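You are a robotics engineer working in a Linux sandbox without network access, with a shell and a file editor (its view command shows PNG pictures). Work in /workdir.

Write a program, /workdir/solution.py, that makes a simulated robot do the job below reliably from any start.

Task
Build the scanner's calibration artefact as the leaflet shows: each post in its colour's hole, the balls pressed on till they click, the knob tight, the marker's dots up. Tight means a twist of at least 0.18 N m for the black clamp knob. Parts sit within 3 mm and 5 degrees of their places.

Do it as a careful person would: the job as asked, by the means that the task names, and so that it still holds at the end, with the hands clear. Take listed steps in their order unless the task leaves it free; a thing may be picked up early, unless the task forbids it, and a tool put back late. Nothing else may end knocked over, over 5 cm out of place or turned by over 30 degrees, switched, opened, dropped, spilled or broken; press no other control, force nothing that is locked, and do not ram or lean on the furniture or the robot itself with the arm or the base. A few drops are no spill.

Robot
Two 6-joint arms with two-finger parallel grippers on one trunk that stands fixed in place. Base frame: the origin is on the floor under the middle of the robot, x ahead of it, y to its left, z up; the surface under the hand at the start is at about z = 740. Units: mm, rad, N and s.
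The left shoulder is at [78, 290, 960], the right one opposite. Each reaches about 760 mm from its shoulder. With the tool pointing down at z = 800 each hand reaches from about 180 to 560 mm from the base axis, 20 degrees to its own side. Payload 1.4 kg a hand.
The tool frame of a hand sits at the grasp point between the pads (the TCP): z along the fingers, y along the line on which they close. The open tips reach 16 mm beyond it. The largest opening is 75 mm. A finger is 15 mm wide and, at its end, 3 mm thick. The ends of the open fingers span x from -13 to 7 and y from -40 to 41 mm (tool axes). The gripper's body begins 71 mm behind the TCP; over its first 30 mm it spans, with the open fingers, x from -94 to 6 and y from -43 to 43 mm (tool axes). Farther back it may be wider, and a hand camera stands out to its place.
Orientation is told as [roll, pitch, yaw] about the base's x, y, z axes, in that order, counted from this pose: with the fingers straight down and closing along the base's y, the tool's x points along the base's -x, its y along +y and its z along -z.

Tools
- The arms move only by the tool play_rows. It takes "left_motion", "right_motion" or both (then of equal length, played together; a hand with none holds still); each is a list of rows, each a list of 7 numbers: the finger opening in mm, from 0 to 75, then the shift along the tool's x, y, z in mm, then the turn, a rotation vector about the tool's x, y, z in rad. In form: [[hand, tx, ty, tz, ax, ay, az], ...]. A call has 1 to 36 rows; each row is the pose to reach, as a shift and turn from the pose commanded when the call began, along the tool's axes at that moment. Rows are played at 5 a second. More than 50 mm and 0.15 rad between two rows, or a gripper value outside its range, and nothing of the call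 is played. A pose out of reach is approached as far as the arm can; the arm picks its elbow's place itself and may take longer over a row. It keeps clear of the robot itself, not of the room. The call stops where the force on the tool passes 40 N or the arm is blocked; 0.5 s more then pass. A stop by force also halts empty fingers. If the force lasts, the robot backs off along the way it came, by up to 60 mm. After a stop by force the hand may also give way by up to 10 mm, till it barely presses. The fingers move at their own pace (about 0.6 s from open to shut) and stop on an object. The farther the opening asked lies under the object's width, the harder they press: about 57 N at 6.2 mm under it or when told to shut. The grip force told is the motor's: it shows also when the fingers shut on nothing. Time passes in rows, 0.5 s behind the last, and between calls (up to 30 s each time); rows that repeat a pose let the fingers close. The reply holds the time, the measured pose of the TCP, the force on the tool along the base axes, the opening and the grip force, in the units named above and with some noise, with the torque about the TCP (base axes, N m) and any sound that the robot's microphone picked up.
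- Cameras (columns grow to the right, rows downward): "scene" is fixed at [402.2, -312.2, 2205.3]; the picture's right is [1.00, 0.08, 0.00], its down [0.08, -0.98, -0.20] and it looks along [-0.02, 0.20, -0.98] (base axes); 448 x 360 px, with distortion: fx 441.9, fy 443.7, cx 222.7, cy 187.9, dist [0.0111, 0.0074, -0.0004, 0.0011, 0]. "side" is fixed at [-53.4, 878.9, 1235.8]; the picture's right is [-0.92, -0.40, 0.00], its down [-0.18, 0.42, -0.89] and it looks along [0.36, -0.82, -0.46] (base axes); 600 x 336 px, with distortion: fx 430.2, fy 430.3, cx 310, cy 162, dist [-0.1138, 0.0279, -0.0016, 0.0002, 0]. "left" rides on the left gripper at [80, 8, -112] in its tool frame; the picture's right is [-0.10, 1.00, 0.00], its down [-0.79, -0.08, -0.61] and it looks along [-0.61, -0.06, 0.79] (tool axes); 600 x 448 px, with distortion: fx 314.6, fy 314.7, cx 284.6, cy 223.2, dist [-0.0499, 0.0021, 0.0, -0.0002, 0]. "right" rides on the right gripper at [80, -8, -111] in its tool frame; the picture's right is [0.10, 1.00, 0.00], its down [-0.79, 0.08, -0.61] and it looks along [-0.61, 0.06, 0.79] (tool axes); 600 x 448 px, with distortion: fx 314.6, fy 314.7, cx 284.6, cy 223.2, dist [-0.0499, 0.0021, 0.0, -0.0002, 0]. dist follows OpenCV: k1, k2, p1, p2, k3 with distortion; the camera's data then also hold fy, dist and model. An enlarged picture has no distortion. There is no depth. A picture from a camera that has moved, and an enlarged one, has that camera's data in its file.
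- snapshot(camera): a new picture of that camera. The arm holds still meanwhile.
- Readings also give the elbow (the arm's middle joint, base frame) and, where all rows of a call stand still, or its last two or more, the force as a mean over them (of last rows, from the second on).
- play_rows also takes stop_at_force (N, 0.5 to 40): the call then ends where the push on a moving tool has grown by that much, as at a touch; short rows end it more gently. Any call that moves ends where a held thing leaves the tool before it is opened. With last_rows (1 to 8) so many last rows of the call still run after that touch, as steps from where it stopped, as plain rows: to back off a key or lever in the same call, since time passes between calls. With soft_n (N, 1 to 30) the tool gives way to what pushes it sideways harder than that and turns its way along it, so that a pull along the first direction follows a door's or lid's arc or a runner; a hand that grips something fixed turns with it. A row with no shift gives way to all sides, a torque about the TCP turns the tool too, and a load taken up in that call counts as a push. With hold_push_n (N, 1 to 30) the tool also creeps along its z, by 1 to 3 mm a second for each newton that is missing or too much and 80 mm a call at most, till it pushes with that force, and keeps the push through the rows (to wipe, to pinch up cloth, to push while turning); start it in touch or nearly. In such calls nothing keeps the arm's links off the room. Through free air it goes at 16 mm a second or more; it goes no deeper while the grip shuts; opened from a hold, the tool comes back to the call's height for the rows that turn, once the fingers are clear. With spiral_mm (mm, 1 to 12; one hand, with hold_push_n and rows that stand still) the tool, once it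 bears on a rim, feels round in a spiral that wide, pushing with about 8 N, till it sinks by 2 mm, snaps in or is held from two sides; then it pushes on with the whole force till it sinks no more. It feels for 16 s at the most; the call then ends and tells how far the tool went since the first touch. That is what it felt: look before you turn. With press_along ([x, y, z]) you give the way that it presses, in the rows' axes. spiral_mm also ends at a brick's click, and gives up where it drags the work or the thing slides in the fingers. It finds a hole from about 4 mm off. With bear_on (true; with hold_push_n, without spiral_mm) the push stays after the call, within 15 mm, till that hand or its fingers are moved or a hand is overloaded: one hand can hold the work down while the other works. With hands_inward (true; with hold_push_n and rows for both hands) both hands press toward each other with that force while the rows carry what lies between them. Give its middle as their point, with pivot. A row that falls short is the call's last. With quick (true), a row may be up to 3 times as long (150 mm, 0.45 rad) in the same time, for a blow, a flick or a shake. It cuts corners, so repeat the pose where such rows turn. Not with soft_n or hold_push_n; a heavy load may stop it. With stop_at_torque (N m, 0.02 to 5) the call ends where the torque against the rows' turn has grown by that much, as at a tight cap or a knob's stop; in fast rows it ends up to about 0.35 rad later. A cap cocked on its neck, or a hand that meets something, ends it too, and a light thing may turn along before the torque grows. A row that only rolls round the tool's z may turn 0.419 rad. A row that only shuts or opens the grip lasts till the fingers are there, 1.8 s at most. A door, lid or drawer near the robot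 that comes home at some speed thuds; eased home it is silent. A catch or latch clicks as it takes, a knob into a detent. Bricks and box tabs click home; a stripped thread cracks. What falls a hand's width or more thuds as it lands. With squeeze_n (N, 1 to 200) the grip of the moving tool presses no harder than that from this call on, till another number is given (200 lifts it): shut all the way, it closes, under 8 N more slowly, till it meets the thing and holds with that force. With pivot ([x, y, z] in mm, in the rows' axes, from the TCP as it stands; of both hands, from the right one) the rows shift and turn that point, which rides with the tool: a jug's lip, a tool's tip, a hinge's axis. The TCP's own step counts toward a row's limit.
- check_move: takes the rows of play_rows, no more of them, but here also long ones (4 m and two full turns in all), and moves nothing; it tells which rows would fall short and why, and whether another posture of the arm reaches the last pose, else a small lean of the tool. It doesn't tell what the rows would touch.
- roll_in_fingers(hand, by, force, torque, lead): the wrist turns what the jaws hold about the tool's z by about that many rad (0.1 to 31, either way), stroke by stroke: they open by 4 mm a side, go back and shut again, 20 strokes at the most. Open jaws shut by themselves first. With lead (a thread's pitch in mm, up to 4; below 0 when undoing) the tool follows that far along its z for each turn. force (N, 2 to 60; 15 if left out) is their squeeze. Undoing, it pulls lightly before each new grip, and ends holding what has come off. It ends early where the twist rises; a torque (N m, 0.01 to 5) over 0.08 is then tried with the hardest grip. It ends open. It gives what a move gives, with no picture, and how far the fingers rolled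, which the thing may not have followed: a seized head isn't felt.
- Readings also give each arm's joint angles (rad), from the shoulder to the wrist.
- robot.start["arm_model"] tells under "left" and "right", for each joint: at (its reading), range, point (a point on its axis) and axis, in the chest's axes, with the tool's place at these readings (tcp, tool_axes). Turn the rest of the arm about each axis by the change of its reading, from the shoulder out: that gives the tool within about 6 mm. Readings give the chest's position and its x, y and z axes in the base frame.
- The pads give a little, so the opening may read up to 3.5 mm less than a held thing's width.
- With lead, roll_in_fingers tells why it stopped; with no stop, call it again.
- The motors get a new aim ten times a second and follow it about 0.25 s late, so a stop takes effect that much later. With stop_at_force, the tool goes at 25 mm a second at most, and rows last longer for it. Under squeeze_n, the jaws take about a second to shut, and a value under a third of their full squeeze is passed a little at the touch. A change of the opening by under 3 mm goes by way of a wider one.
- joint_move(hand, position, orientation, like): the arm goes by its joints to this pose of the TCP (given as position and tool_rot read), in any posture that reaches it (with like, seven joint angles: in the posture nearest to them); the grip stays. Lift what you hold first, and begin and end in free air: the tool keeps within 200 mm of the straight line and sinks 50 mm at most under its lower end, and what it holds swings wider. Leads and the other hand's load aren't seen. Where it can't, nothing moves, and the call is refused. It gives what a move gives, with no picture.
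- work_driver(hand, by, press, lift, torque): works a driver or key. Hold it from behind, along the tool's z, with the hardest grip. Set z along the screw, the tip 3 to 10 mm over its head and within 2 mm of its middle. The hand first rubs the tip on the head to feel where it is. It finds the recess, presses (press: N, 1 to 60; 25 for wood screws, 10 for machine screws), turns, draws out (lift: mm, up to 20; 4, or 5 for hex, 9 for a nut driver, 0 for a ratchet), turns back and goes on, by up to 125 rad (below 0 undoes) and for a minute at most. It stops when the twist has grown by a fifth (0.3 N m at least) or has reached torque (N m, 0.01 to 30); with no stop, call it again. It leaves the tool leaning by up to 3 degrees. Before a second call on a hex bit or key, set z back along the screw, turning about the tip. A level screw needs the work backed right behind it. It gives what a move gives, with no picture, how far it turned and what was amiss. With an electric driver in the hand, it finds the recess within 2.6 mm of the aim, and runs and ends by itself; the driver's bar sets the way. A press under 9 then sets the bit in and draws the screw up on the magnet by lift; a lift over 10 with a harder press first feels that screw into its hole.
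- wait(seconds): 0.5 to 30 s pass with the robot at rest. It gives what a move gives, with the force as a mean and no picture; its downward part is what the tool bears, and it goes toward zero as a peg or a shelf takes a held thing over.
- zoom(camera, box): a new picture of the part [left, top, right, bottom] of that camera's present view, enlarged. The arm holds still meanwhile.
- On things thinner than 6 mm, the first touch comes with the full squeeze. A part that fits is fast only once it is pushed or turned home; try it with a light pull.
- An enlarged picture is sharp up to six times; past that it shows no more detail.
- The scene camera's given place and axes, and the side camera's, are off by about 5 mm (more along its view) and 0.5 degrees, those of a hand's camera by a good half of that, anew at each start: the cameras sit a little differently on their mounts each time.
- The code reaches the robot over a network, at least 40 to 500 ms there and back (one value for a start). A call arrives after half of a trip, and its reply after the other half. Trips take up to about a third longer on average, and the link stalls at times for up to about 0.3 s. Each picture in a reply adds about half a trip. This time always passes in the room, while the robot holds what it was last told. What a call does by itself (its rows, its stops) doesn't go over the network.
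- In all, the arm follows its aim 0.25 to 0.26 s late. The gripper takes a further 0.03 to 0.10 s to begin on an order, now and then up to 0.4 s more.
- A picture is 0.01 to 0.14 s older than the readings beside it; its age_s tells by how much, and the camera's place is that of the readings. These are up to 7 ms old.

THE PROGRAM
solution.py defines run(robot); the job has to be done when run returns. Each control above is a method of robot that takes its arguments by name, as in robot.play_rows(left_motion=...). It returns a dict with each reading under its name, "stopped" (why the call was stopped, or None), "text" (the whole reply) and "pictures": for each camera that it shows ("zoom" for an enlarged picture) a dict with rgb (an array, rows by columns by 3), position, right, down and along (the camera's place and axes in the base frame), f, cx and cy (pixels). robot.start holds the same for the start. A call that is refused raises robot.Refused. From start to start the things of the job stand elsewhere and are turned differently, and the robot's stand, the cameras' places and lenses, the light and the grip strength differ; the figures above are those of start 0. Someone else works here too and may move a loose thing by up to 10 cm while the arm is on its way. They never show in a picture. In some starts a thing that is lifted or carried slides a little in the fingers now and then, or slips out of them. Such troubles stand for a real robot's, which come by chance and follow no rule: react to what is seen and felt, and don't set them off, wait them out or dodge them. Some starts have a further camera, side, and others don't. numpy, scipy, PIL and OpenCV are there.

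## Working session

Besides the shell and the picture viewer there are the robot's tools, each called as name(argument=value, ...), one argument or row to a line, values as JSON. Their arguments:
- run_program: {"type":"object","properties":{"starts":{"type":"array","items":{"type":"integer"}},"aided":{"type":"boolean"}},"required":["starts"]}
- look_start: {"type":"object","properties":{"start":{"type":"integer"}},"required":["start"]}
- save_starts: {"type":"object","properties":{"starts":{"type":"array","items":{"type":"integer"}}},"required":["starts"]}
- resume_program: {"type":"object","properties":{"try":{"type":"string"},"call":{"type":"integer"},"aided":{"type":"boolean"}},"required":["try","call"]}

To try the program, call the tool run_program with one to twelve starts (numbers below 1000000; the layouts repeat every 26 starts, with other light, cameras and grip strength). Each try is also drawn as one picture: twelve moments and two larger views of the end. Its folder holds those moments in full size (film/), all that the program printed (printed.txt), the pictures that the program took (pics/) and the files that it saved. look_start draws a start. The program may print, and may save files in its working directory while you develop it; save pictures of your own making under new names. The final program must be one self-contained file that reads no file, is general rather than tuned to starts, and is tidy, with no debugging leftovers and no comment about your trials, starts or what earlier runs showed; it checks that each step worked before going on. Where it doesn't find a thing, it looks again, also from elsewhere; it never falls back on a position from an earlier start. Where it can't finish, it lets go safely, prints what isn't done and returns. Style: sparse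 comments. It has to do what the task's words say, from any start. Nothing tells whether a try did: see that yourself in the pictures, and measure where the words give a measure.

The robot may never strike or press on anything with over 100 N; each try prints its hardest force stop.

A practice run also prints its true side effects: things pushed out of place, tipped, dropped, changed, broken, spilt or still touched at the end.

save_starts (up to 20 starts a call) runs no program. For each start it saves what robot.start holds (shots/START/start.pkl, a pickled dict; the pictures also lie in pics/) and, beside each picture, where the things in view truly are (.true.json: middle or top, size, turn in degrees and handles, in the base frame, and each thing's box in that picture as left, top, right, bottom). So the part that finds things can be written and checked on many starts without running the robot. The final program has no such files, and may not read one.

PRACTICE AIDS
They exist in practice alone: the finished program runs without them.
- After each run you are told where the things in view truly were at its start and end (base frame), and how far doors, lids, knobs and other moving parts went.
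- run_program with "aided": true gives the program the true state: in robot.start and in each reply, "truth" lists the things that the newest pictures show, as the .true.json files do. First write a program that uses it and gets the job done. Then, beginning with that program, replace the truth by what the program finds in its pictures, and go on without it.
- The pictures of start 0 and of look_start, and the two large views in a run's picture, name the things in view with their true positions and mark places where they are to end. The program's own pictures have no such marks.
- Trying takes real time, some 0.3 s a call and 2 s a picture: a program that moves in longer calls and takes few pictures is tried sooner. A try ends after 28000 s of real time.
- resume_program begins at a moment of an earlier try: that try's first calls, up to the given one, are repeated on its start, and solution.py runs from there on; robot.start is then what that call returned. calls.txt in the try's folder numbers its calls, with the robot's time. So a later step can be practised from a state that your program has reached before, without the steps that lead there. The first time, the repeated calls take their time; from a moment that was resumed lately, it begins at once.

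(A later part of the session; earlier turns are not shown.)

```bash
cd /workdir; ls; cat mock.py; wc src/*.py
```

```text
L.py
__pycache__
bak
body_rows.pkl
build.sh
cal2.pkl
caldata.pkl
dv.py
ed.py
g1.py
k0.py
k1.py
lib.txt
lv.py
m0.py
m1.py
m10.py
m11.py
m12.py
m2.py
m3.py
m4.py
m5.py
m6.py
m7.py
m8.py
m9.py
mock.py
mont.py
nt.sh
o1.txt
o2.txt
old
pics
pk.py
pk2.py
qq.py
rel.py
rel2.py
rel3.py
runs
shots
solution.py
src
start0
sv
t1.py
t10.py
t11.py
t12.py
t13.py
t14.py
t15.py
t16.py
t17.py
t18.py
t19.py
t2.py
t20.py
t21.py
t22.py
t23.py
t24.py
t25.py
t26.py
t27.py
t28.py
t29.py
t3.py
t30.py
t31.py
t32.py
t33.py
t4.py
t40.py
t41.py
t42.py
t43.py
t44.py
t45.py
t5.py
t6.py
t7.py
t8.py
t9.py
tab.py
tr.py
tr2.py
v
# offline smoke test: ideal kinematics, fits return their guess
import sys,os,types,pickle,json,time
src=open('/workdir/solution.py').read(); os.makedirs('/tmp/mock',exist_ok=True)
n=int(sys.argv[1]); ST=pickle.load(open(f'/workdir/shots/{n}/start.pkl','rb')); FOUND=pickle.load(open(f'/workdir/sv/found{n}.pkl','rb')); os.chdir('/tmp/mock')
exec(compile(src,'solution.py','exec'))
class Fit:
    def __init__(s,pictures,shape,guess,sigma,others=(),search=0.0): s.pictures,s.shape,s.others,s.T,s.support=pictures,shape,others,guess,0.7
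def wide_fit(p,shape,guess,others,*a): return Fit([p],shape,guess,0,others)
def survey(self):
    F=[Thing(k,T) for k,T in FOUND]; self.fixed,self.base,self.loose=F[:3],F[3],F[4:]; DEV['job']=self
Job.survey=survey
Step.holds=lambda *a:True
dots_amiss=lambda f:False
Fit.count=99
edge_votes=colour_votes=lambda f,w:np.zeros(len(w))
class R:
    class Refused(Exception): pass
    start=ST
    def __init__(s):
        s.cmd={h:read_pose(ST,h) for h in HANDS}; s.q={h:ik(h,s.cmd[h])[0] for h in HANDS}; s.w={h:75. for h in HANDS}; s.strokes=0; s.rows=0
        s.mount={h:inv(s.cmd[h])@View(ST['pictures'][h]).T for h in HANDS}
    def reply(s,stopped=None,text=''):
        r=dict(stopped=stopped,text=text,time_s=0)
        for h in HANDS:
            T=fk(h,s.q[h]); r.update({h+'_position':T[:3,3],h+'_tool_rot':Rotation.from_matrix(T[:3,:3]@DOWN).as_euler('xyz'),h+'_grip_width':s.w[h],h+'_joint angles':np.insert(s.q[h],2,0),h+'_force':np.zeros(3),h+'_torque':np.zeros(3)})
        return r
    def play_rows(s,left_motion=None,right_motion=None,**o):
        h='left' if left_motion else 'right'; rows=left_motion or right_motion; assert len(rows)<=36; A=s.cmd[h]; job=DEV.get('job'); text=''; stop=None; s.rows+=len(rows)+2.5
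        for row in rows:
            T=A@twist(np.array(row[1:])); d=gap(s.cmd[h],T); assert norm(d[:3])<50 and norm(d[3:])<.15 and 0<=row[0]<=75; s.cmd[h]=T; q,m=ik(h,T); assert m>-.05,(m,q)
            s.q[h]=np.clip(s.q[h],q-DROOP-STICK,q-DROOP+STICK)
        s.w[h]=rows[-1][0]
        if s.w[h]==0:
            p=job.placed or min(job.loose,key=lambda t:t.shape.distance(apply(inv(t.T),fk(h,s.q[h])[:3,3]))); s.w[h]=part_width(p.kind)-1
            if job.held: s.w[h]=part_width(job.held.kind)-1
        f=sys._getframe(4).f_code.co_name
        if f=='push': text='heard: snap'
        if 'stop_at_torque' in o:
            s.strokes+=1
            if s.strokes>4: stop='the torque grew'; s.cmd[h]=A; s.q[h]=ik(h,A)[0]
        return s.reply(stop,text)
    def joint_move(s,hand,position,orientation,like):
        s.cmd[hand]=pose(position,Rotation.from_euler('xyz',orientation).as_matrix()@DOWN); return s.reply()
    def pic(s,h):
        T=fk(h,s.q[h])@s.mount[h]; return dict(ST['pictures'][h],position=T[:3,3],right=T[:3,0],down=T[:3,1],along=T[:3,2])
    def snapshot(s,camera): return dict(pictures={camera:s.pic(camera)},text='')
    def zoom(s,camera,box): return dict(pictures={'zoom':s.pic(camera)},text='')
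t=time.time(); r=R(); run(r); print(DEV['robot'].n,'calls',r.rows/5,'s', round(time.time()-t),'cpu')
   159    793   4927 src/a_geom.py
    44    199   1679 src/b_arm0.py
    36    205   1469 src/c_cam.py
   154    864   6399 src/d_shape.py
    38    242   2208 src/e1.py
    19    189   1162 src/e10.py
    30    225   1581 src/e11.py
    54    484   3180 src/e12.py
    49    298   2418 src/e13.py
    16    131   1004 src/e14.py
    22    153   1257 src/e15.py
    17     85    881 src/e16.py
    12     70    653 src/e17.py
    36    290   2278 src/e18.py
    24    193   1492 src/e19.py
    25    208   1301 src/e2.py
    25    132   1289 src/e20.py
    40    241   2082 src/e21.py
    26    205   1711 src/e22.py
    35    232   1790 src/e3.py
    31    260   1972 src/e4.py
    25    219   1298 src/e5.py
    85    657   5108 src/e6.py
    20    138   1009 src/e7.py
    21    160   1338 src/e8.py
    21    188   1375 src/e9.py
   106    653   4577 src/e_kit.py
   193   1196   9442 src/f_fit.py
   260   1570  12067 src/g_arm.py
   161   1151   8181 src/h_world.py
   173   1162   9219 src/i_find.py
   202   1472  10181 src/j_plan.py
   729   4696  38555 src/k_job.py
   107    685   5936 src/x_dev.py
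    20     77    614 src/z_run.py
  3015  19723 151633 total
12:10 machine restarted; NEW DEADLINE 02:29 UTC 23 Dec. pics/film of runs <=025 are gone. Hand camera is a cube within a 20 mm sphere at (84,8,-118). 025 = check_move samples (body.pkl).
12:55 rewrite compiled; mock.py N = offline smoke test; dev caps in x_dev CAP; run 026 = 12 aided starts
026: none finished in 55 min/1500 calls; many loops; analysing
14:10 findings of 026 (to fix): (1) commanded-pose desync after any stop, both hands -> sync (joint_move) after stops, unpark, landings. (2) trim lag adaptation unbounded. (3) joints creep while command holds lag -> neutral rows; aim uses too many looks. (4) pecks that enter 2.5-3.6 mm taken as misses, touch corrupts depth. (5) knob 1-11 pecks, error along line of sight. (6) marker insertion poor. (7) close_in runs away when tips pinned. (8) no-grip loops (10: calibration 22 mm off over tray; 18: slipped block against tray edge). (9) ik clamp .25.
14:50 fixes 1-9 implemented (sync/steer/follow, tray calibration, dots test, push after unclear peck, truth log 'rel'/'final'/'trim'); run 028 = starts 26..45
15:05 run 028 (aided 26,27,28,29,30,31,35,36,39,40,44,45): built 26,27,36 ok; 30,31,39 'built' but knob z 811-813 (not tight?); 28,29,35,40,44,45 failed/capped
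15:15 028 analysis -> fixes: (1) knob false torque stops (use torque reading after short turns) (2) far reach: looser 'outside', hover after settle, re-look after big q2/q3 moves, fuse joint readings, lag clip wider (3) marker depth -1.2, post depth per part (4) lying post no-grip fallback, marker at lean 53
```

```bash
cd /workdir; cat src/g_arm.py
```

```text
# Moving an arm whose joints are soft and stick, and whose readings are off by a constant angle each.

STICK = np.radians([0.5, 1.5, 1.1, 0.9, 0.75, 0.85])
DROOP = np.radians([0.0, -0.27, -0.3, 0.0, 0.0, 0.0])
DOUBT = STICK[:, None, None] ** 2 * np.diag([0.4, 0.2]) ** 2
PLAY = np.radians([0.2, 0.08, 0.0, 0.08, 0.1, 0.08])
SETTLED = np.radians([0.3, 99.0, 0.6, 0.7, 0.6, 0.6])
STIFFNESS = np.array([80e3, 80e3, 80e3, 10e3, 10e3, 10e3])
PARK = np.array([-1.55, -0.25, 2.0, np.pi - 1.75, np.pi / 2, 0.0])


class Trouble(Exception):
    """A step went wrong and has to be taken again."""


class Lost(Trouble):
    """A thing is not where it was last seen."""


def read_pose(reply, hand):
    R = Rotation.from_euler("xyz", reply[hand + "_tool_rot"]).as_matrix() @ DOWN
    return pose(reply[hand + "_position"], R)


def joints_at(hand, T, guess):
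    """Joint angles for a pose that was read, kept near a guess: a stretched arm's pose alone tells them poorly."""
    points, axes, S = arm_frames(hand, guess)
    J = np.vstack([np.cross(axes, S[:3, 3] - points).T / 0.1, axes.T / 0.001])
    error = np.r_[(T - S)[:3, 3] / 0.1, turn_of(T @ inv(S)) / 0.001]
    return guess + np.linalg.solve(J.T @ J + np.eye(6) / 0.0015 ** 2, J.T @ error)


class Arm:
    def __init__(self, robot, hand):
        self.robot, self.hand = robot, hand
        self.offset, self.shift, self.mount = np.zeros(6), np.zeros(3), nominal_mount(hand)
        self.clicked, self.adrift, self.barred = False, False, []
        self.take(robot.start)
        self.aim, self.grip, self.slack = self.q.copy(), 75.0, np.zeros(6)
        self.droop, self.stick, self.doubt = DROOP.copy(), STICK.copy(), DOUBT.copy()

    def listen(self, reply):
        self.clicked |= bool(re.search("heard:.*(snap|click)", reply.get("text", "")))

    def take(self, reply):
        self.reply = reply
        self.listen(reply)
        self.q = joints_at(self.hand, read_pose(reply, self.hand), np.delete(reply[self.hand + "_joint angles"], 2))
        self.width = reply[self.hand + "_grip_width"]

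    def at(self, q):
        return shifted(fk(self.hand, q + self.offset), self.shift)

    @property
    def T(self):
        return self.at(self.q + self.slack)

    @property
    def parked(self):
        return np.abs(self.q - PARK).max() < 0.15

    def reach(self, T):
        return ik(self.hand, shifted(T, -self.shift), self.offset)

    def solve(self, T):
        """The readings for the nearest pose within reach."""
        return np.clip(self.reach(T)[0], Q_LOW + 0.04, Q_HIGH - 0.04)

    def jacobian(self, point):
        points, axes, _ = arm_frames(self.hand, self.q + self.offset)
        return np.vstack([np.cross(axes, point - self.shift - points).T, axes.T])

    def lever(self, point):
        """How far a point of the tool sinks per radian of q1."""
        return abs(self.jacobian(apply(self.T, point))[2, 1])

    def raised(self, T, height):
        """The pose from which q1 alone lowers the tool by about height to T."""
        return self.at(self.solve(T) - np.eye(6)[1] * height / norm(T[:2, 3] - [60, 300 * SIDE[self.hand]]))

    def adapt(self, way, goal):
        """Learn how much joints droop and stick, from how they missed a goal that they came at one way."""
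        self.forget(0.02)
        effect = np.c_[np.abs(way), way]
        spread = (self.doubt * effect[:, None]).sum(2)
        gain = spread / ((spread * effect).sum(1, keepdims=True) + np.radians(0.2) ** 2)
        droop, stick = gain.T * np.clip(goal - self.q, -STICK, STICK)
        self.doubt -= gain[:, :, None] * spread[:, None]
        self.droop = np.clip(self.droop + droop, DROOP - 1.4 * STICK, DROOP + 1.4 * STICK)
        self.stick = np.clip(self.stick + stick, 0.5 * STICK, 1.5 * STICK)

    def forget(self, share):
        """What was learnt fades, as posture and load change."""
        self.droop += share * (DROOP - self.droop)
        self.stick += share * (STICK - self.stick) / 4
        self.doubt += share * (DOUBT - self.doubt)

    def rows(self, path):
        start = fk(self.hand, self.aim)
        return [[float(self.grip), *map(float, gap(start, fk(self.hand, q)))] for q in path]

    def pace(self, path, step=45.0, spin=0.14):
        """The path with rows put in wherever it would go too fast."""
        paced, last = [], self.aim
        for q in path:
            q = np.clip(q, Q_LOW + 0.02, Q_HIGH - 0.02)
            for n in range(1, 200):
                part = np.linspace(last, q, n + 1)
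                poses = [fk(self.hand, p) for p in part]
                d = np.array([gap(a, b) for a, b in zip(poses, poses[1:])])
                if np.linalg.norm(d[:, :3], axis=1).max() < step and np.linalg.norm(d[:, 3:], axis=1).max() < spin:
                    break
            paced += list(part[1:])
            last = q
        return paced

    def play(self, path, grip=None, **options):
        self.grip = self.grip if grip is None else grip
        path = self.pace(path)
        motor, link = self.q, self.q + self.slack
        for q in path:
            motor = np.clip(motor, q - self.droop - self.stick, q - self.droop + self.stick)
            link = np.clip(link, motor - PLAY, motor + PLAY)
        self.slack = link - motor
        for i in range(0, len(path), 36):
            part = path[i:i + 36]
            self.take(self.robot.play_rows(**{self.hand + "_motion": self.rows(part)}, **options))
            self.aim = np.array(part[-1])
            if self.reply["stopped"]:
                self.aim, self.adrift = self.q.copy(), True
                return self.reply["stopped"]
            if "out of reach" in self.reply["text"]:
                note("SHORT", np.degrees(self.q), body_room(self.hand, np.array(part), round(self.grip)).min())  # dev
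                self.barred.append(self.at(path[-1]))
                self.regain()
                raise Trouble("the arm fell short")

    def regain(self):
        """After a row that fell short the commanded pose is unknown: rise, then go by the joints."""
        rise = self.T[:3, :3].T @ [15, 0, 45]
        rows = [[float(self.grip), *(rise * k).tolist(), 0, 0, 0] for k in (0.3, 0.6, 1, 1)]
        self.take(self.robot.play_rows(**{self.hand + "_motion": rows}))
        self.sync()

    def sync(self):
        """Rows count from the commanded pose; a move by the joints to where the arm is makes that pose known again."""
        q = np.clip(self.q + self.droop, Q_LOW + 0.03, Q_HIGH - 0.03)
        T = fk(self.hand, q)
        rot = Rotation.from_matrix(T[:3, :3] @ DOWN).as_euler("xyz")
        before = self.q  # dev
        try:
            self.take(self.robot.joint_move(hand=self.hand, position=T[:3, 3].tolist(), orientation=rot.tolist(),
                                            like=np.insert(q, 2, 0.0).tolist()))
            self.aim, self.adrift = q, False
        except self.robot.Refused as error:
            note("SYNC REFUSED", str(error)[:150])  # dev
            self.adrift = True
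        if np.abs(before - self.q).max() > 0.01: note("SYNC MOVED", np.degrees(self.q - before))  # dev

    def steer(self, path, **options):
        if self.adrift:
            self.sync()
        return self.play([q + self.droop for q in path], **options)

    def line(self, A, B, step):
        d = gap(A, B)
        n = max(1, int(np.ceil(max(norm(d[:3]), 300 * norm(d[3:])) / step)))
        return [self.solve(between(A, B, (i + 1) / n)) for i in range(n)]

    def follow(self, path):
        """Lead the sticking joints along a path, and leave them unloaded at its end, lest they creep on."""
        commands, at, lag = [], self.q.copy(), 0.0
        for q in path:
            moves = np.abs(q - at) > 0.2 * STICK
            lag = np.where(moves, np.sign(q - at) * self.stick, lag)
            at = np.where(moves, q, at)
            commands.append(at + lag)
        return self.steer([self.q + 0.8 * (commands[0] - path[0])] + commands + [commands[-1]] * 2 + [at])

    def glide(self, T, step=8.0):
        return self.follow([q - self.slack for q in self.line(self.T, T, step)])

    def trim(self, dq):
        """Move single joints a little: each backs off, then comes at its goal from one side; q1 from above."""
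        way = np.sign(dq)
        way[1] = abs(way[1])
        goal = self.q + self.slack + dq + np.where(way, way * PLAY, -self.slack)
        back, last = goal - way * (self.stick + STICK), goal + way * self.stick
        stopped = self.steer([back, *np.linspace(back, last, 4), last, last, goal])
        keep('trim', hand=self.hand, way=way, err=self.q - goal, lag=last - goal + self.droop, call=DEV['robot'].n)  # dev
        if not stopped:
            self.adapt(way, goal)

    def push(self, point, force, shake=True, roll=0.8):
        """Press straight down on a point of the tool; the joints shake so that their friction takes no side force."""
        q = self.q - force / 0.88 * self.jacobian(apply(self.T, point))[2] / STIFFNESS
        beats = [q + self.stick * [0, b, -a * b, k * a, k * b, k * b * roll]
                 for k in (1.7, 1.4, 1.1) for a, b in ((1, 1), (-1, 1), (-1, -1), (1, -1))]
        self.steer([(self.q + q) / 2, q] + beats * shake + [q, q])

    def relax(self):
        return self.play([self.q + self.droop] * 2)

    def squeeze(self, grip, **options):
        return self.play([self.aim], grip, **options)

    def settle(self, T, clear=0):
        """Bring each joint but q1 near its angle at pose T, staying clear above that. Tells whether any had to move."""
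        q = self.solve(T)
        for n in range(4):
            dq = q - self.q - self.slack
            over = min(self.T[2, 3] - T[2, 3], dq[1] * self.lever(ORIGIN))
            dq *= np.abs(dq) > SETTLED
            if not dq.any():
                break
            if clear and over < clear:
                self.dip(ORIGIN, over - clear - 6)
            self.trim(dq)
        return n > 0

    def correction(self, point, goal, yaw=None):
        """Turns of the wrist and q1 that take a point of the tool to goal and its yaw to yaw's, and their sizes in mm."""
        p = apply(self.T, point)
        J = self.jacobian(p)
        rows, joints = ([0, 1, 2], [1, 3, 4]) if yaw is None else ([0, 1, 2, 5], [1, 3, 4, 5])
        error = np.r_[goal - p, 0, 0, 0 if yaw is None else turn_of(yaw @ inv(self.T))[2]]
        dq = np.zeros(6)
        dq[joints] = np.linalg.solve(J[np.ix_(rows, joints)], error[rows])
        level = J[:2, :5] - np.outer(J[:2, 1], J[2, :5] / J[2, 1])
        return dq, np.abs(dq) * np.r_[np.linalg.norm(level, axis=0), 60]

    def nudge(self, point, goal, yaw, within):
        """Trim the wrist till q1 alone would take a point of the tool to goal."""
        for n in range(9):
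            dq, size = self.correction(point, goal, yaw)
            dq *= size > within * (1 + n / 8)
            if not dq.any():
                break
            self.trim(np.clip(dq, -0.05, 0.05))

    def dip(self, point, depth, touch=False):
        """Lower a point of the tool by depth with q1 alone, or raise it; to touch there, go a little farther."""
        way, dq = np.eye(6)[1] * (np.sign(depth) or 1), abs(depth) / self.lever(point) + 0.012 * touch
        goal, lag = self.q + way * dq, self.stick[1]
        steps = [0.8 * lag, *(lag + dq * np.array([0.25, 0.5, 0.75, 1, 1, 1])), dq]
        if not self.steer([self.q + way * step for step in steps]) and not touch and dq > 0.012:
            self.adapt(way, goal)

    def close_in(self, T, turned):
        """Bring the open fingers down to T, and to its yaw if turned. Tells how far off they stay."""
        for n in range(5):
            dq, size = self.correction(ORIGIN, T[:3, 3], T if turned else None)
            if norm(self.T[:3, 3] - T[:3, 3]) < 2.2 + 0.4 * n and size[5] < 2:
                break
            if np.abs(dq[3:5]).max() > 0.04:
                dq = self.solve(T) - self.q - self.slack
            self.trim(dq * (np.abs(dq) > [0.004, 0, 0.007, 0.004, 0.005, 0.015]))
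        return norm(self.T[:3, 3] - T[:3, 3])
```

```bash
cd /workdir; sed -n 1,380p src/k_job.py
```

```text
class Step:
    """A part's place on the base, the height over it at which the part first engages, and the pushes that seat it."""

    def __init__(self, kind, place, entry, forces, mate=None):
        self.kind, self.T, self.entry, self.forces = kind, pose(place), entry, forces
        self.mate = np.array([*(mate or place[:2]), place[2]])

    def goal(self, B, T):
        """The pose in its place on a base at B that is nearest to a part's pose T."""
        S = B @ self.T
        if is_round(self.kind):
            return pose(S[:3, 3], swing(T[:3, 2], S[:3, 2]) @ T[:3, :3])
        return max(S @ symmetries(self.kind), key=lambda C: C[:3, 0] @ T[:3, 0])

    def engaged(self, goal, T):
        d = gap(goal, T)
        return norm(d[:2]) < 6 and d[2] < self.entry - 3.5 and norm(d[3:]) < 0.25

    def holds(self, goal, T, camera):
        """Whether a part seen at T sits at its goal; a camera judges distance less well than direction."""
        middle = SHAPES[self.kind].middle
        d, sight = apply(T, middle) - apply(goal, middle), unit(apply(T, middle) - camera[:3, 3])
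        across, along, tilt = TOLERANCES[family(self.kind)]
        return norm(np.cross(d, sight)) < across and abs(d @ sight) < along and norm(gap(goal, T)[3:]) < tilt


STEPS = ([Step(colour + " block", (62, 40, i * THICK), STUD_TOP - i * THICK, [5], STUD) for i, colour in enumerate(BLOCKS)] +
         [Step("knob", (*STUD, 3 * THICK), STUD_TOP - 3 * THICK, [4]), Step("marker", (*FRAME, 0), 7, [6])] +
         [Step(colour + " post", (*at, -SPIGOT), SPIGOT, [6, 14]) for colour, at in HOLES] +
         [Step("ball", (*at, POSTS[colour] - SPIGOT - TIP), TIP, [6, 10, 14, 17]) for colour, at in HOLES])
TOLERANCES = {"block": (2.2, 4.5, 0.06), "marker": (2.6, 4.5, 0.07), "knob": (2.6, 8, 9), "post": (2.4, 8, 0.13), "ball": (5, 9, 9)}
ENOUGH = {"block": 0.44, "marker": 0.35, "knob": 0.25, "post": 0.35, "ball": 0.35}
DEPTH = {"marker": -1.2, "post": -0.8}
AIM = {"block": 0.5, "marker": 0.45, "knob": 0.4, "post": 0.6, "ball": 0.8}
# Pictures misjudge most along their line of sight, so further tries go mainly forward and back.
MISSES = [(0, 0), (0, 0), (1.2, 0), (-1.2, 0), (0, 1), (0, -1), (2.4, 0), (-2.4, 0), (1.2, 1), (-1.2, -1), (1.2, -1), (-1.2, 1)]


def longest(flags):
    """The indices of the longest run of true flags."""
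    labels, count = ndimage.label(np.asarray(flags, bool))
    return max((np.flatnonzero(labels == k + 1) for k in range(count)), key=len, default=np.zeros(0, int))


def outward(arm, point):
    return np.arctan2(point[1] - 300 * SIDE[arm.hand], point[0] - 60)


def squared(kind, H):
    """A part's pose in the tool's axes once the pads have centred it and set it straight."""
    middle, R = SHAPES[kind].middle, H[:3, :3]
    if not is_round(kind):
        side = R[:, np.abs(R[1]).argmax()]
        R = swing(side, side * [0, 1, 0]) @ R
    elif kind != "ball":
        R = swing(R[:, 2], R[:, 2] * [1, 0, 1]) @ R
    return pose(apply(H, middle) * [1, 0, 1] - R @ middle, R)


class Job:
    def __init__(self, robot):
        self.robot = robot
        self.arms = [Arm(robot, hand) for hand in HANDS]
        self.eyes = {arm: Eye(robot, arm) for arm in self.arms}
        self.base, self.fixed, self.loose, self.built, self.ghosts = None, [], [], [], []
        self.held, self.holder, self.H, self.source, self.placed = None, None, None, None, None
        self.plain, self.depth = 0.0, 0.0

    def assembly(self, steps=None):
        """The base with what is built on it, or with the parts of these steps."""
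        thing = Thing("base", self.base.T)
        thing.shape = Shape(thing.shape.solids + [solid.moved(step.T[:3, 3]) for step in steps or self.built
                                                  for solid in SHAPES[step.kind].solids])
        return thing

    def things(self, but=None, steps=None):
        return self.fixed + [self.assembly(steps)] + [t for t in self.loose if t is not but and t is not self.held]

    # Survey and calibration

    def overview(self):
        """A sharp picture of the table from the scene camera."""
        whole = View(self.robot.snapshot(camera="scene")["pictures"]["scene"])
        table = np.array(list(itertools.product(np.arange(150, 750, 15), np.arange(-660, 650, 15), [750])))
        uv = whole.pixel(apply(inv(whole.T), table))
        uv = uv[whole.inside(uv)]
        size = whole.size * whole.f[0] / (whole.T[2, 3] - TABLE_Z)
        counts = np.ceil((np.ptp(uv, axis=0) - 4) / (size - 4)).astype(int)
        tiles = []
        for corner in itertools.product(*map(np.linspace, uv.min(0), uv.max(0) - size, counts)):
            if ((uv >= np.add(corner, 2)) & (uv <= corner + size - 2)).all(1).any():
                corners = [int(v) for v in (*corner, *(corner + size + 1))]
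                tiles.append(View(self.robot.zoom(camera="scene", box=corners)["pictures"]["zoom"]))
        return Picture(stitch(whole, tiles), colour_cast(whole.rgb))

    def survey(self):
        picture = self.overview()
        self.fixed, self.loose = [], [t for t in (self.held, self.placed) if t]
        for kind in ("leaflet", "beige tray", "blue tray"):
            self.fixed.append(find(picture, kind, 1, self.fixed)[0][1])
        self.base = find(picture, "base", 1, self.fixed)[0][1]
        wanted = collections.Counter(step.kind for step in STEPS if step not in self.built)
        for kind, count in (wanted - collections.Counter(t.kind for t in self.loose)).items():
            self.loose += [thing for score, thing in self.likeliest(picture, kind, count) if score > (0.16 if kind == "blue post" else 0.27)]

    def search(self, kind):
        """Look for a part with every camera that can see the table, and take the likeliest find."""
        self.park()
        found = self.likeliest(self.overview(), kind, 1)
        for arm, yaw, (far, lean) in itertools.product(self.arms, (0.5, -0.45), ((240, 0.0), (390, 0.35))):
            yaw *= SIDE[arm.hand]
            self.travel(arm, pose([60, 300 * SIDE[arm.hand], 1010] + rz(yaw) @ [far, 0, 0], tool_axes(yaw, lean)), land=False)
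            hand = Thing(kind, arm.T)
            hand.shape = hand_shape(round(arm.width))
            found += self.likeliest(self.eyes[arm].picture(), kind, 1, [hand])
            if any(score > 0.45 for score, _ in found):
                break
        self.loose.append(max(found, key=lambda f: f[0])[1])

    def likeliest(self, picture, kind, count, hiding=()):
        """Parts of a kind in a picture, with their scores; those that a hand has looked for in vain score less."""
        rests = RESTS[family(kind)][:1 if kind == "ball" else None]
        found = []
        for score, thing in find(picture, kind, count, [*self.things(), *hiding], rests):
            misses = sum(t.kind == kind and norm(t.middle - thing.middle) < 14 for t in self.ghosts)
            found.append((score * 0.6 ** misses, thing))
        found.sort(key=lambda f: -f[0])
        note("found", kind, [(round(s, 2), t.middle.round().tolist(), round(t.T[2, 2])) for s, t in found[:count + 1]])  # dev
        return found[:count]

    def calibrate(self, arm):
        eye, base, seen = self.eyes[arm], self.assembly(), 0
        tray = max(self.fixed[1:], key=lambda t: SIDE[arm.hand] * t.middle[1])
        for thing, yaw, lean in ((base, 0, 0.15), (base, 0.9, 0.35), (base, -0.9, 0.35), (tray, -0.6, 0.1), (tray, 0.6, 0.25)):
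            middle = thing.T[:3, 3]
            self.travel(arm, pose(middle, tool_axes(outward(arm, middle) + yaw, lean)) @ pose([45, 0, -150]), land=False)
            picture = eye.picture()
            fit = wide_fit(picture, thing.shape, inv(picture.T) @ thing.T, eye.hiding(self.loose), 45,
                           np.radians([-8, -4, 0, 4, 8]), (0.94, 1, 1.06))
            note("calibrate", arm.hand, thing.kind, fit.support, fit.count, gap(thing.T, eye.T @ fit.T) * [1, 1, 1, 57, 57, 57])  # dev
            if fit.support > 0.5 and fit.count > 70:
                eye.learn(fit.T, thing.T, [0.7] * 3 + [0.003] * 3 if thing is base else [1.5] * 3 + [0.01] * 3)
                seen += thing is base
        note("offsets", np.degrees(arm.offset), arm.shift)  # dev
        return seen > 1

    # Moving

    def travel(self, arm, T, land=True):
        """Go to a pose, rising over whatever is in the way. The other arm parks first."""
        self.park(but=arm)
        if arm.parked:
            arm.sync()
            self.move(arm, arm.at(np.r_[min(arm.solve(T)[0], 0), PARK[1:]]), False)
        self.move(arm, T, land)

    def park(self, but=None):
        for arm in self.arms:
            if arm is not but and not arm.parked:
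                self.move(arm, arm.at(np.r_[min(arm.q[0], 0), PARK[1:]]), False)
                self.move(arm, arm.at(PARK), False)

    def move(self, arm, T, land):
        relief, goal, width = Relief(self.things()), arm.solve(T), round(max(arm.grip, arm.width))
        points, room = hand_points(width)
        if self.held and self.holder is arm:
            load = apply(self.H, self.held.shape.skin)
            points, room = np.vstack([points, load]), np.r_[room, np.zeros(len(load))]
        count = 2 + int(np.abs((goal - arm.q) * [550, 450, 300, 250, 250, 250]).max() / 36)
        poses = arm.at(np.linspace(arm.q, goal, count))
        rise = (22 + room - relief.clearance(apply(poses, points), 3)).max(1).clip(0)
        over = shifted(poses, ndimage.maximum_filter1d(rise, 5)[:, None] * UP)
        path = arm.line(poses[0], over[0], 25)
        for S in over:
            away = arm.solve(shifted(S, np.arange(0, 121, 10)[:, None] * (rz(outward(arm, S[:3, 3])) @ [1, 0, 0.7])))
            path.append(away[np.argmax(body_room(arm.hand, away, width) > 6)])
        arm.forget(0.7)
        stopped = arm.steer(path + path[-1:] * 2)
        if not stopped and (np.abs(path[-1] - arm.q) > 1.8 * STICK).any():
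            note("ADRIFT", np.degrees(path[-1] - arm.q))  # dev
            arm.sync()
        if land and not stopped and norm(arm.T[:3, 3] - T[:3, 3]) > 9:
            stopped = arm.glide(T, 14)
        if stopped:
            raise Trouble(stopped)

    # Looking

    def near(self, part):
        return [t for t in self.things(part) if norm(t.middle - part.middle) < t.shape.reach + 160]

    def views(self, arm, part, R):
        """Take the hand to poses from which it sees a part: first with its axes about R, then from other sides."""
        relief, count, lean = Relief(self.things()), 0, lean_of(R)
        leans = np.clip(lean, -0.2, 0.45) + np.array([0, 0.15, 0.3, -0.2, 0.45, 0.6])
        for yaw in (0, 0.9, -0.9, 0.5, -0.5, 1.5, -1.5, 0.25, -0.25):
            poses = pose(part.middle + 15 * UP, rz(yaw) @ R @ ry(lean - leans)) @ pose([15, 0, -50])
            able = np.isfinite(stance_cost(arm, relief, poses, round(arm.grip), care=0.5))
            if count < 3 and (able.any() or not yaw):
                self.travel(arm, poses[able.argmax() if able.any() else np.abs(leans - lean).argmin()], land=False)
                count += 1
                yield count

    def sight(self, arm, part, search, tilt=0.02, may_lean=False):
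        """A fit of a part to a new picture."""
        eye = self.eyes[arm]
        picture = eye.picture(part.middle, 2 * (part.shape.reach + search) + 12)
        others, middle = eye.hiding(self.near(part)), pose(part.middle)

        def attempt(T, tilt):
            for reach in (search, 0):
                sigma = doubt(T, search / 2, min(search / 4, 5), tilt, 0.1)
                fit = Fit([picture], part.shape, inv(eye.T) @ T, sigma, others, reach)
                T = eye.T @ fit.T
            return fit

        fit = attempt(part.T, tilt)
        if may_lean and fit.support < ENOUGH[family(part.kind)] + 0.15:
            starts = [middle @ pose(R=turn(v)) @ inv(middle) @ part.T for v in 0.14 * np.vstack([np.eye(3), -np.eye(3)])]
            leaning = max((attempt(T, 0.1) for T in starts), key=lambda f: f.support)
            fit = leaning if leaning.support > fit.support + 0.1 * (tilt < 0.05) else fit
        T = eye.T @ fit.T  # dev
        note("sight", part.kind, fit.support, T[:3, 3] - part.T[:3, 3], np.degrees(turn_of(T @ inv(part.T))))  # dev
        return fit

    def spot(self, arm, part, R):
        """Measure a loose part from above it. Tells whether it lies as was thought."""
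        eye, before, middle = self.eyes[arm], part.T, pose(part.shape.middle)
        steady = part.kind == "ball" or is_round(part.kind) and before[2, 2] > 0.99
        for _ in self.views(arm, part, R):
            fit = self.sight(arm, part, 22, 0.012 if steady else 0.1, part.kind != "ball")
            if fit.support > ENOUGH[family(part.kind)]:
                break
        else:
            self.ghosts.append(Thing(part.kind, before))
            raise Lost(f"the {part.kind} is not where it was")
        if norm((eye.T @ fit.T @ middle - before @ middle)[:3, 3]) < 16:
            eye.learn(fit.T @ middle, before @ middle, [3, 3, 2, 9, 9, 9])
        part.T = eye.T @ fit.T
        if part.kind == "ball" and not part.inspected:
            self.find_collar(arm, part)
        if part.kind == "marker" and dots_amiss(fit):
            part.T = part.T @ middle @ pose(R=OVER) @ inv(middle)
        self.level(arm, part, before)
        part.inspected = True
        d = gap(before @ middle, part.T @ middle)
        return norm(d[:3]) < 8 and norm(d[3:5 if is_round(part.kind) else 6]) < 0.08

    def level(self, arm, part, before):
        """Take up this arm's error in height here, by the ground under a part or else by its height as known before."""
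        P, moved = apply(part.T, part.shape.skin), part.middle - apply(before, part.shape.middle)
        z = ground(self.fixed + [self.base], np.vstack([P + d for d in circle(ORIGIN, UP, 10, 99, 4)[0]]), 1)
        same = norm(moved[:2]) < 16 and angle(part.T[:3, 2], before[:3, 2]) < 0.1
        error = P[:, 2].min() - z[0] if np.ptp(z) < 1 else moved[2] * same
        note("level", error, np.ptp(z), same)  # dev
        if abs(error) < 14 and z.min() < TABLE_Z + PLATE - 1:
            arm.shift, part.T = arm.shift - error * UP, shifted(part.T, -error * UP)

    def find_collar(self, arm, part):
        """Look at a ball from several sides. It stands on its collar unless that shows elsewhere."""
        votes = np.zeros(len(WAYS))
        for _ in self.views(arm, part, tool_axes(outward(arm, part.middle), 0.35)):
            fit = self.sight(arm, part, 8, 0.012)
            ways = WAYS @ self.eyes[arm].T[:3, :3]
            if fit.support > ENOUGH["ball"]:
                votes += edge_votes(fit, ways) + colour_votes(fit, ways)
            note("collar", votes.max(), WAYS[votes.argmax()], [t for t in tru("ball") if norm(t[0] - part.middle) < 30])  # dev
        part.T = pointed(part.T, WAYS[votes.argmax()] if votes.max() > 22 else -UP)

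    def check_hold(self):
        if self.held and abs(self.holder.width - part_width(self.held.kind)) > 5:
            kind, self.held = self.held.kind, None
            raise Lost(f"the {kind} has slipped out")

    def sight_held(self, slack, picture=None, seated=False, spin=0.0):
        """Measure the held part's pose in the fingers; slack is how far it may have slid, spin how far turned."""
        self.check_hold()
        arm, part, eye = self.holder, self.held, self.eyes[self.holder]
        picture = picture or eye.picture(apply(arm.T @ self.H, part.shape.middle), 2 * part.shape.reach + 30)
        R, others = np.kron(np.eye(2), self.H[:3, :3]), eye.hiding([self.assembly()] * seated)
        # The fit misjudges the part's distance by depth.
        error = -self.depth * unit(apply(self.H, part.shape.middle) - arm.mount[:3, 3])

        def attempt(H, slack):
            sigma = np.r_[slack, 0.5, slack, np.maximum([slack / 200, slack / 40, slack / 200], spin)]
            return Fit([picture], part.shape, inv(arm.mount) @ H, R.T @ np.diag(sigma ** 2) @ R, others, slack)

        fit, needed = attempt(shifted(self.H, error), slack), ENOUGH[family(part.kind)]
        if not seated and fit.support < max(0.8 * self.plain, needed):
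            starts = [pose(-slid * arm.T[2, :3] * [1, 0, 1], ry(a)) @ self.H for a in np.radians(np.arange(-30, 31, 10)) for slid in (0, 13)]
            wide = max((attempt(arm.mount @ attempt(H, 10).T, 3) for H in starts), key=lambda f: f.support)
            fit = wide if wide.support > max(1.2 * fit.support, 0.9 * needed) else fit
        H = shifted(arm.mount @ fit.T, -error)
        note("held", fit.support, gap(self.H, H) * [1, 1, 1, 57, 57, 57])  # dev
        self.H, part.T = H, arm.T @ H
        self.plain = self.plain if seated else fit.support

    def sight_base(self, arm, at, others, pictures=()):
        """The base's pose as this hand sees it, measured around a point of it. The arm's calibration may change."""
        eye, base = self.eyes[arm], self.assembly()
        pictures, others = [eye.picture(), *pictures], eye.hiding(others)
        base.shape.middle = at
        fit = Fit(pictures, base.shape, inv(eye.T) @ base.T, [3] * 3 + [0.012] * 3, others, 8)
        if fit.support < 0.45:
            wide = wide_fit(pictures[0], base.shape, inv(eye.T) @ base.T, others, 45, np.radians([-8, -4, 0, 4, 8]), [1])
            wide = Fit(pictures, base.shape, wide.T, [3] * 3 + [0.012] * 3, others)
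            fit = wide if wide.support > fit.support + 0.03 else fit
        B = eye.T @ fit.T
        note("base", fit.support, gap(base.T, B) * [1, 1, 1, 57, 57, 57])  # dev
        if fit.support < 0.32:
            raise Lost("the base is not where it was")
        if norm(apply(B, at) - apply(base.T, at)) > 12 or abs(wrap(heading(B) - heading(base.T))) > 0.06:
            self.base.T = pose([*B[:2, 3], base.T[2, 3]], rz(heading(B)))
        else:
            eye.learn(fit.T, base.T, [1.0] * 3 + [0.004] * 3)
        return eye.T @ fit.T

    def sight_placed(self, arm, step, part, tilt):
        """A part that stands free at its place: whether it is seen, its pose, and its goal."""
        fit = self.sight(arm, part, 5, tilt)
        B = self.sight_base(arm, step.mate, [part])
        T = self.eyes[arm].T @ fit.T
        note("PLACED", fit.support, gap(step.goal(B, T), T) * [1, 1, 1, 57, 57, 57])  # dev
        return fit.support > 0.7 * ENOUGH[family(part.kind)], T, step.goal(B, T)

    # Choosing

    def plan(self, step, parts, enough, **options):
        """The cheapest first move for any of these parts, with less to spare only where nothing else goes."""
        for care, rests in itertools.product((1.0, 0.5, 0.0, -0.6), (False, True)):
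            moves = []
            for part in parts:
                relief = Relief(self.things(part))
                spots = free_spots(part.kind, self.things(), relief) if rests else []
                moves.append(plan(self.arms, relief, part, self.base.T @ step.T, spots, enough, care, **options))
            move = min(moves, key=lambda m: m.cost)
            if move.cost < (np.inf if rests else enough):
                break
        note("plan", step.kind, care, move.cost, move.arm and move.arm.hand, move.target is None, move.arm and (move.part.middle.round(), round(57 * lean_of(move.part.T @ move.grip))))  # dev
        return move if move.arm else None

    def make_way(self, step):
        """A move that takes a later part out from where this step's part would shut it in, if there is one."""
        for part in self.loose:
            last = max((s for s in STEPS if s.kind == part.kind), key=STEPS.index)
            if last is not step and not part.set_aside and norm(part.middle - self.base.T[:3, 3]) < 300:
                now, then = (Rest(self.arms, Relief(self.things(part, steps)), part.kind, part.T, 1.0).cost.min()
                             for steps in (self.built, self.built + [step]))
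                if then > now + 5:
                    later = Relief(self.things(part, STEPS[:STEPS.index(last)]))
                    move = self.plan(last, [part], 10, direct=False, later=later)
                    if move:
                        return move
        return None

    def choose(self, step, enough):
        """The next move; where there is none, the parts get a closer look, and a lying ball is just carried clear."""
        if not any(part.kind == step.kind for part in self.loose):
            self.search(step.kind)
        parts = [part for part in self.loose if part.kind == step.kind]
        move = self.make_way(step) or self.plan(step, parts, enough)
        for part in parts:
            if not move and not part.inspected:
                arm = self.arms[int(part.middle[1] < 0)]
                self.spot(arm, part, tool_axes(outward(arm, part.middle), 0.3))
                move = self.plan(step, [part], enough)
            if not move and part.kind == "ball":
                part.T = pointed(part.T, -UP)
                move = self.plan(step, [part], enough, direct=False)
        if not move:
            raise Lost(f"no grip takes the {step.kind} to its place")
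        return move

    def stance(self, poses, lean=0.25, care=0.3):
        """The best of these poses for the part as it is held, or None."""
        kind = self.held.kind
        poses = (np.reshape(poses, (-1, 1, 4, 4)) @ symmetries(kind)).reshape(-1, 4, 4)
        cost = stance_cost(self.holder, Relief(self.things()), poses @ inv(self.H), opening(kind, care), lean, care)
```

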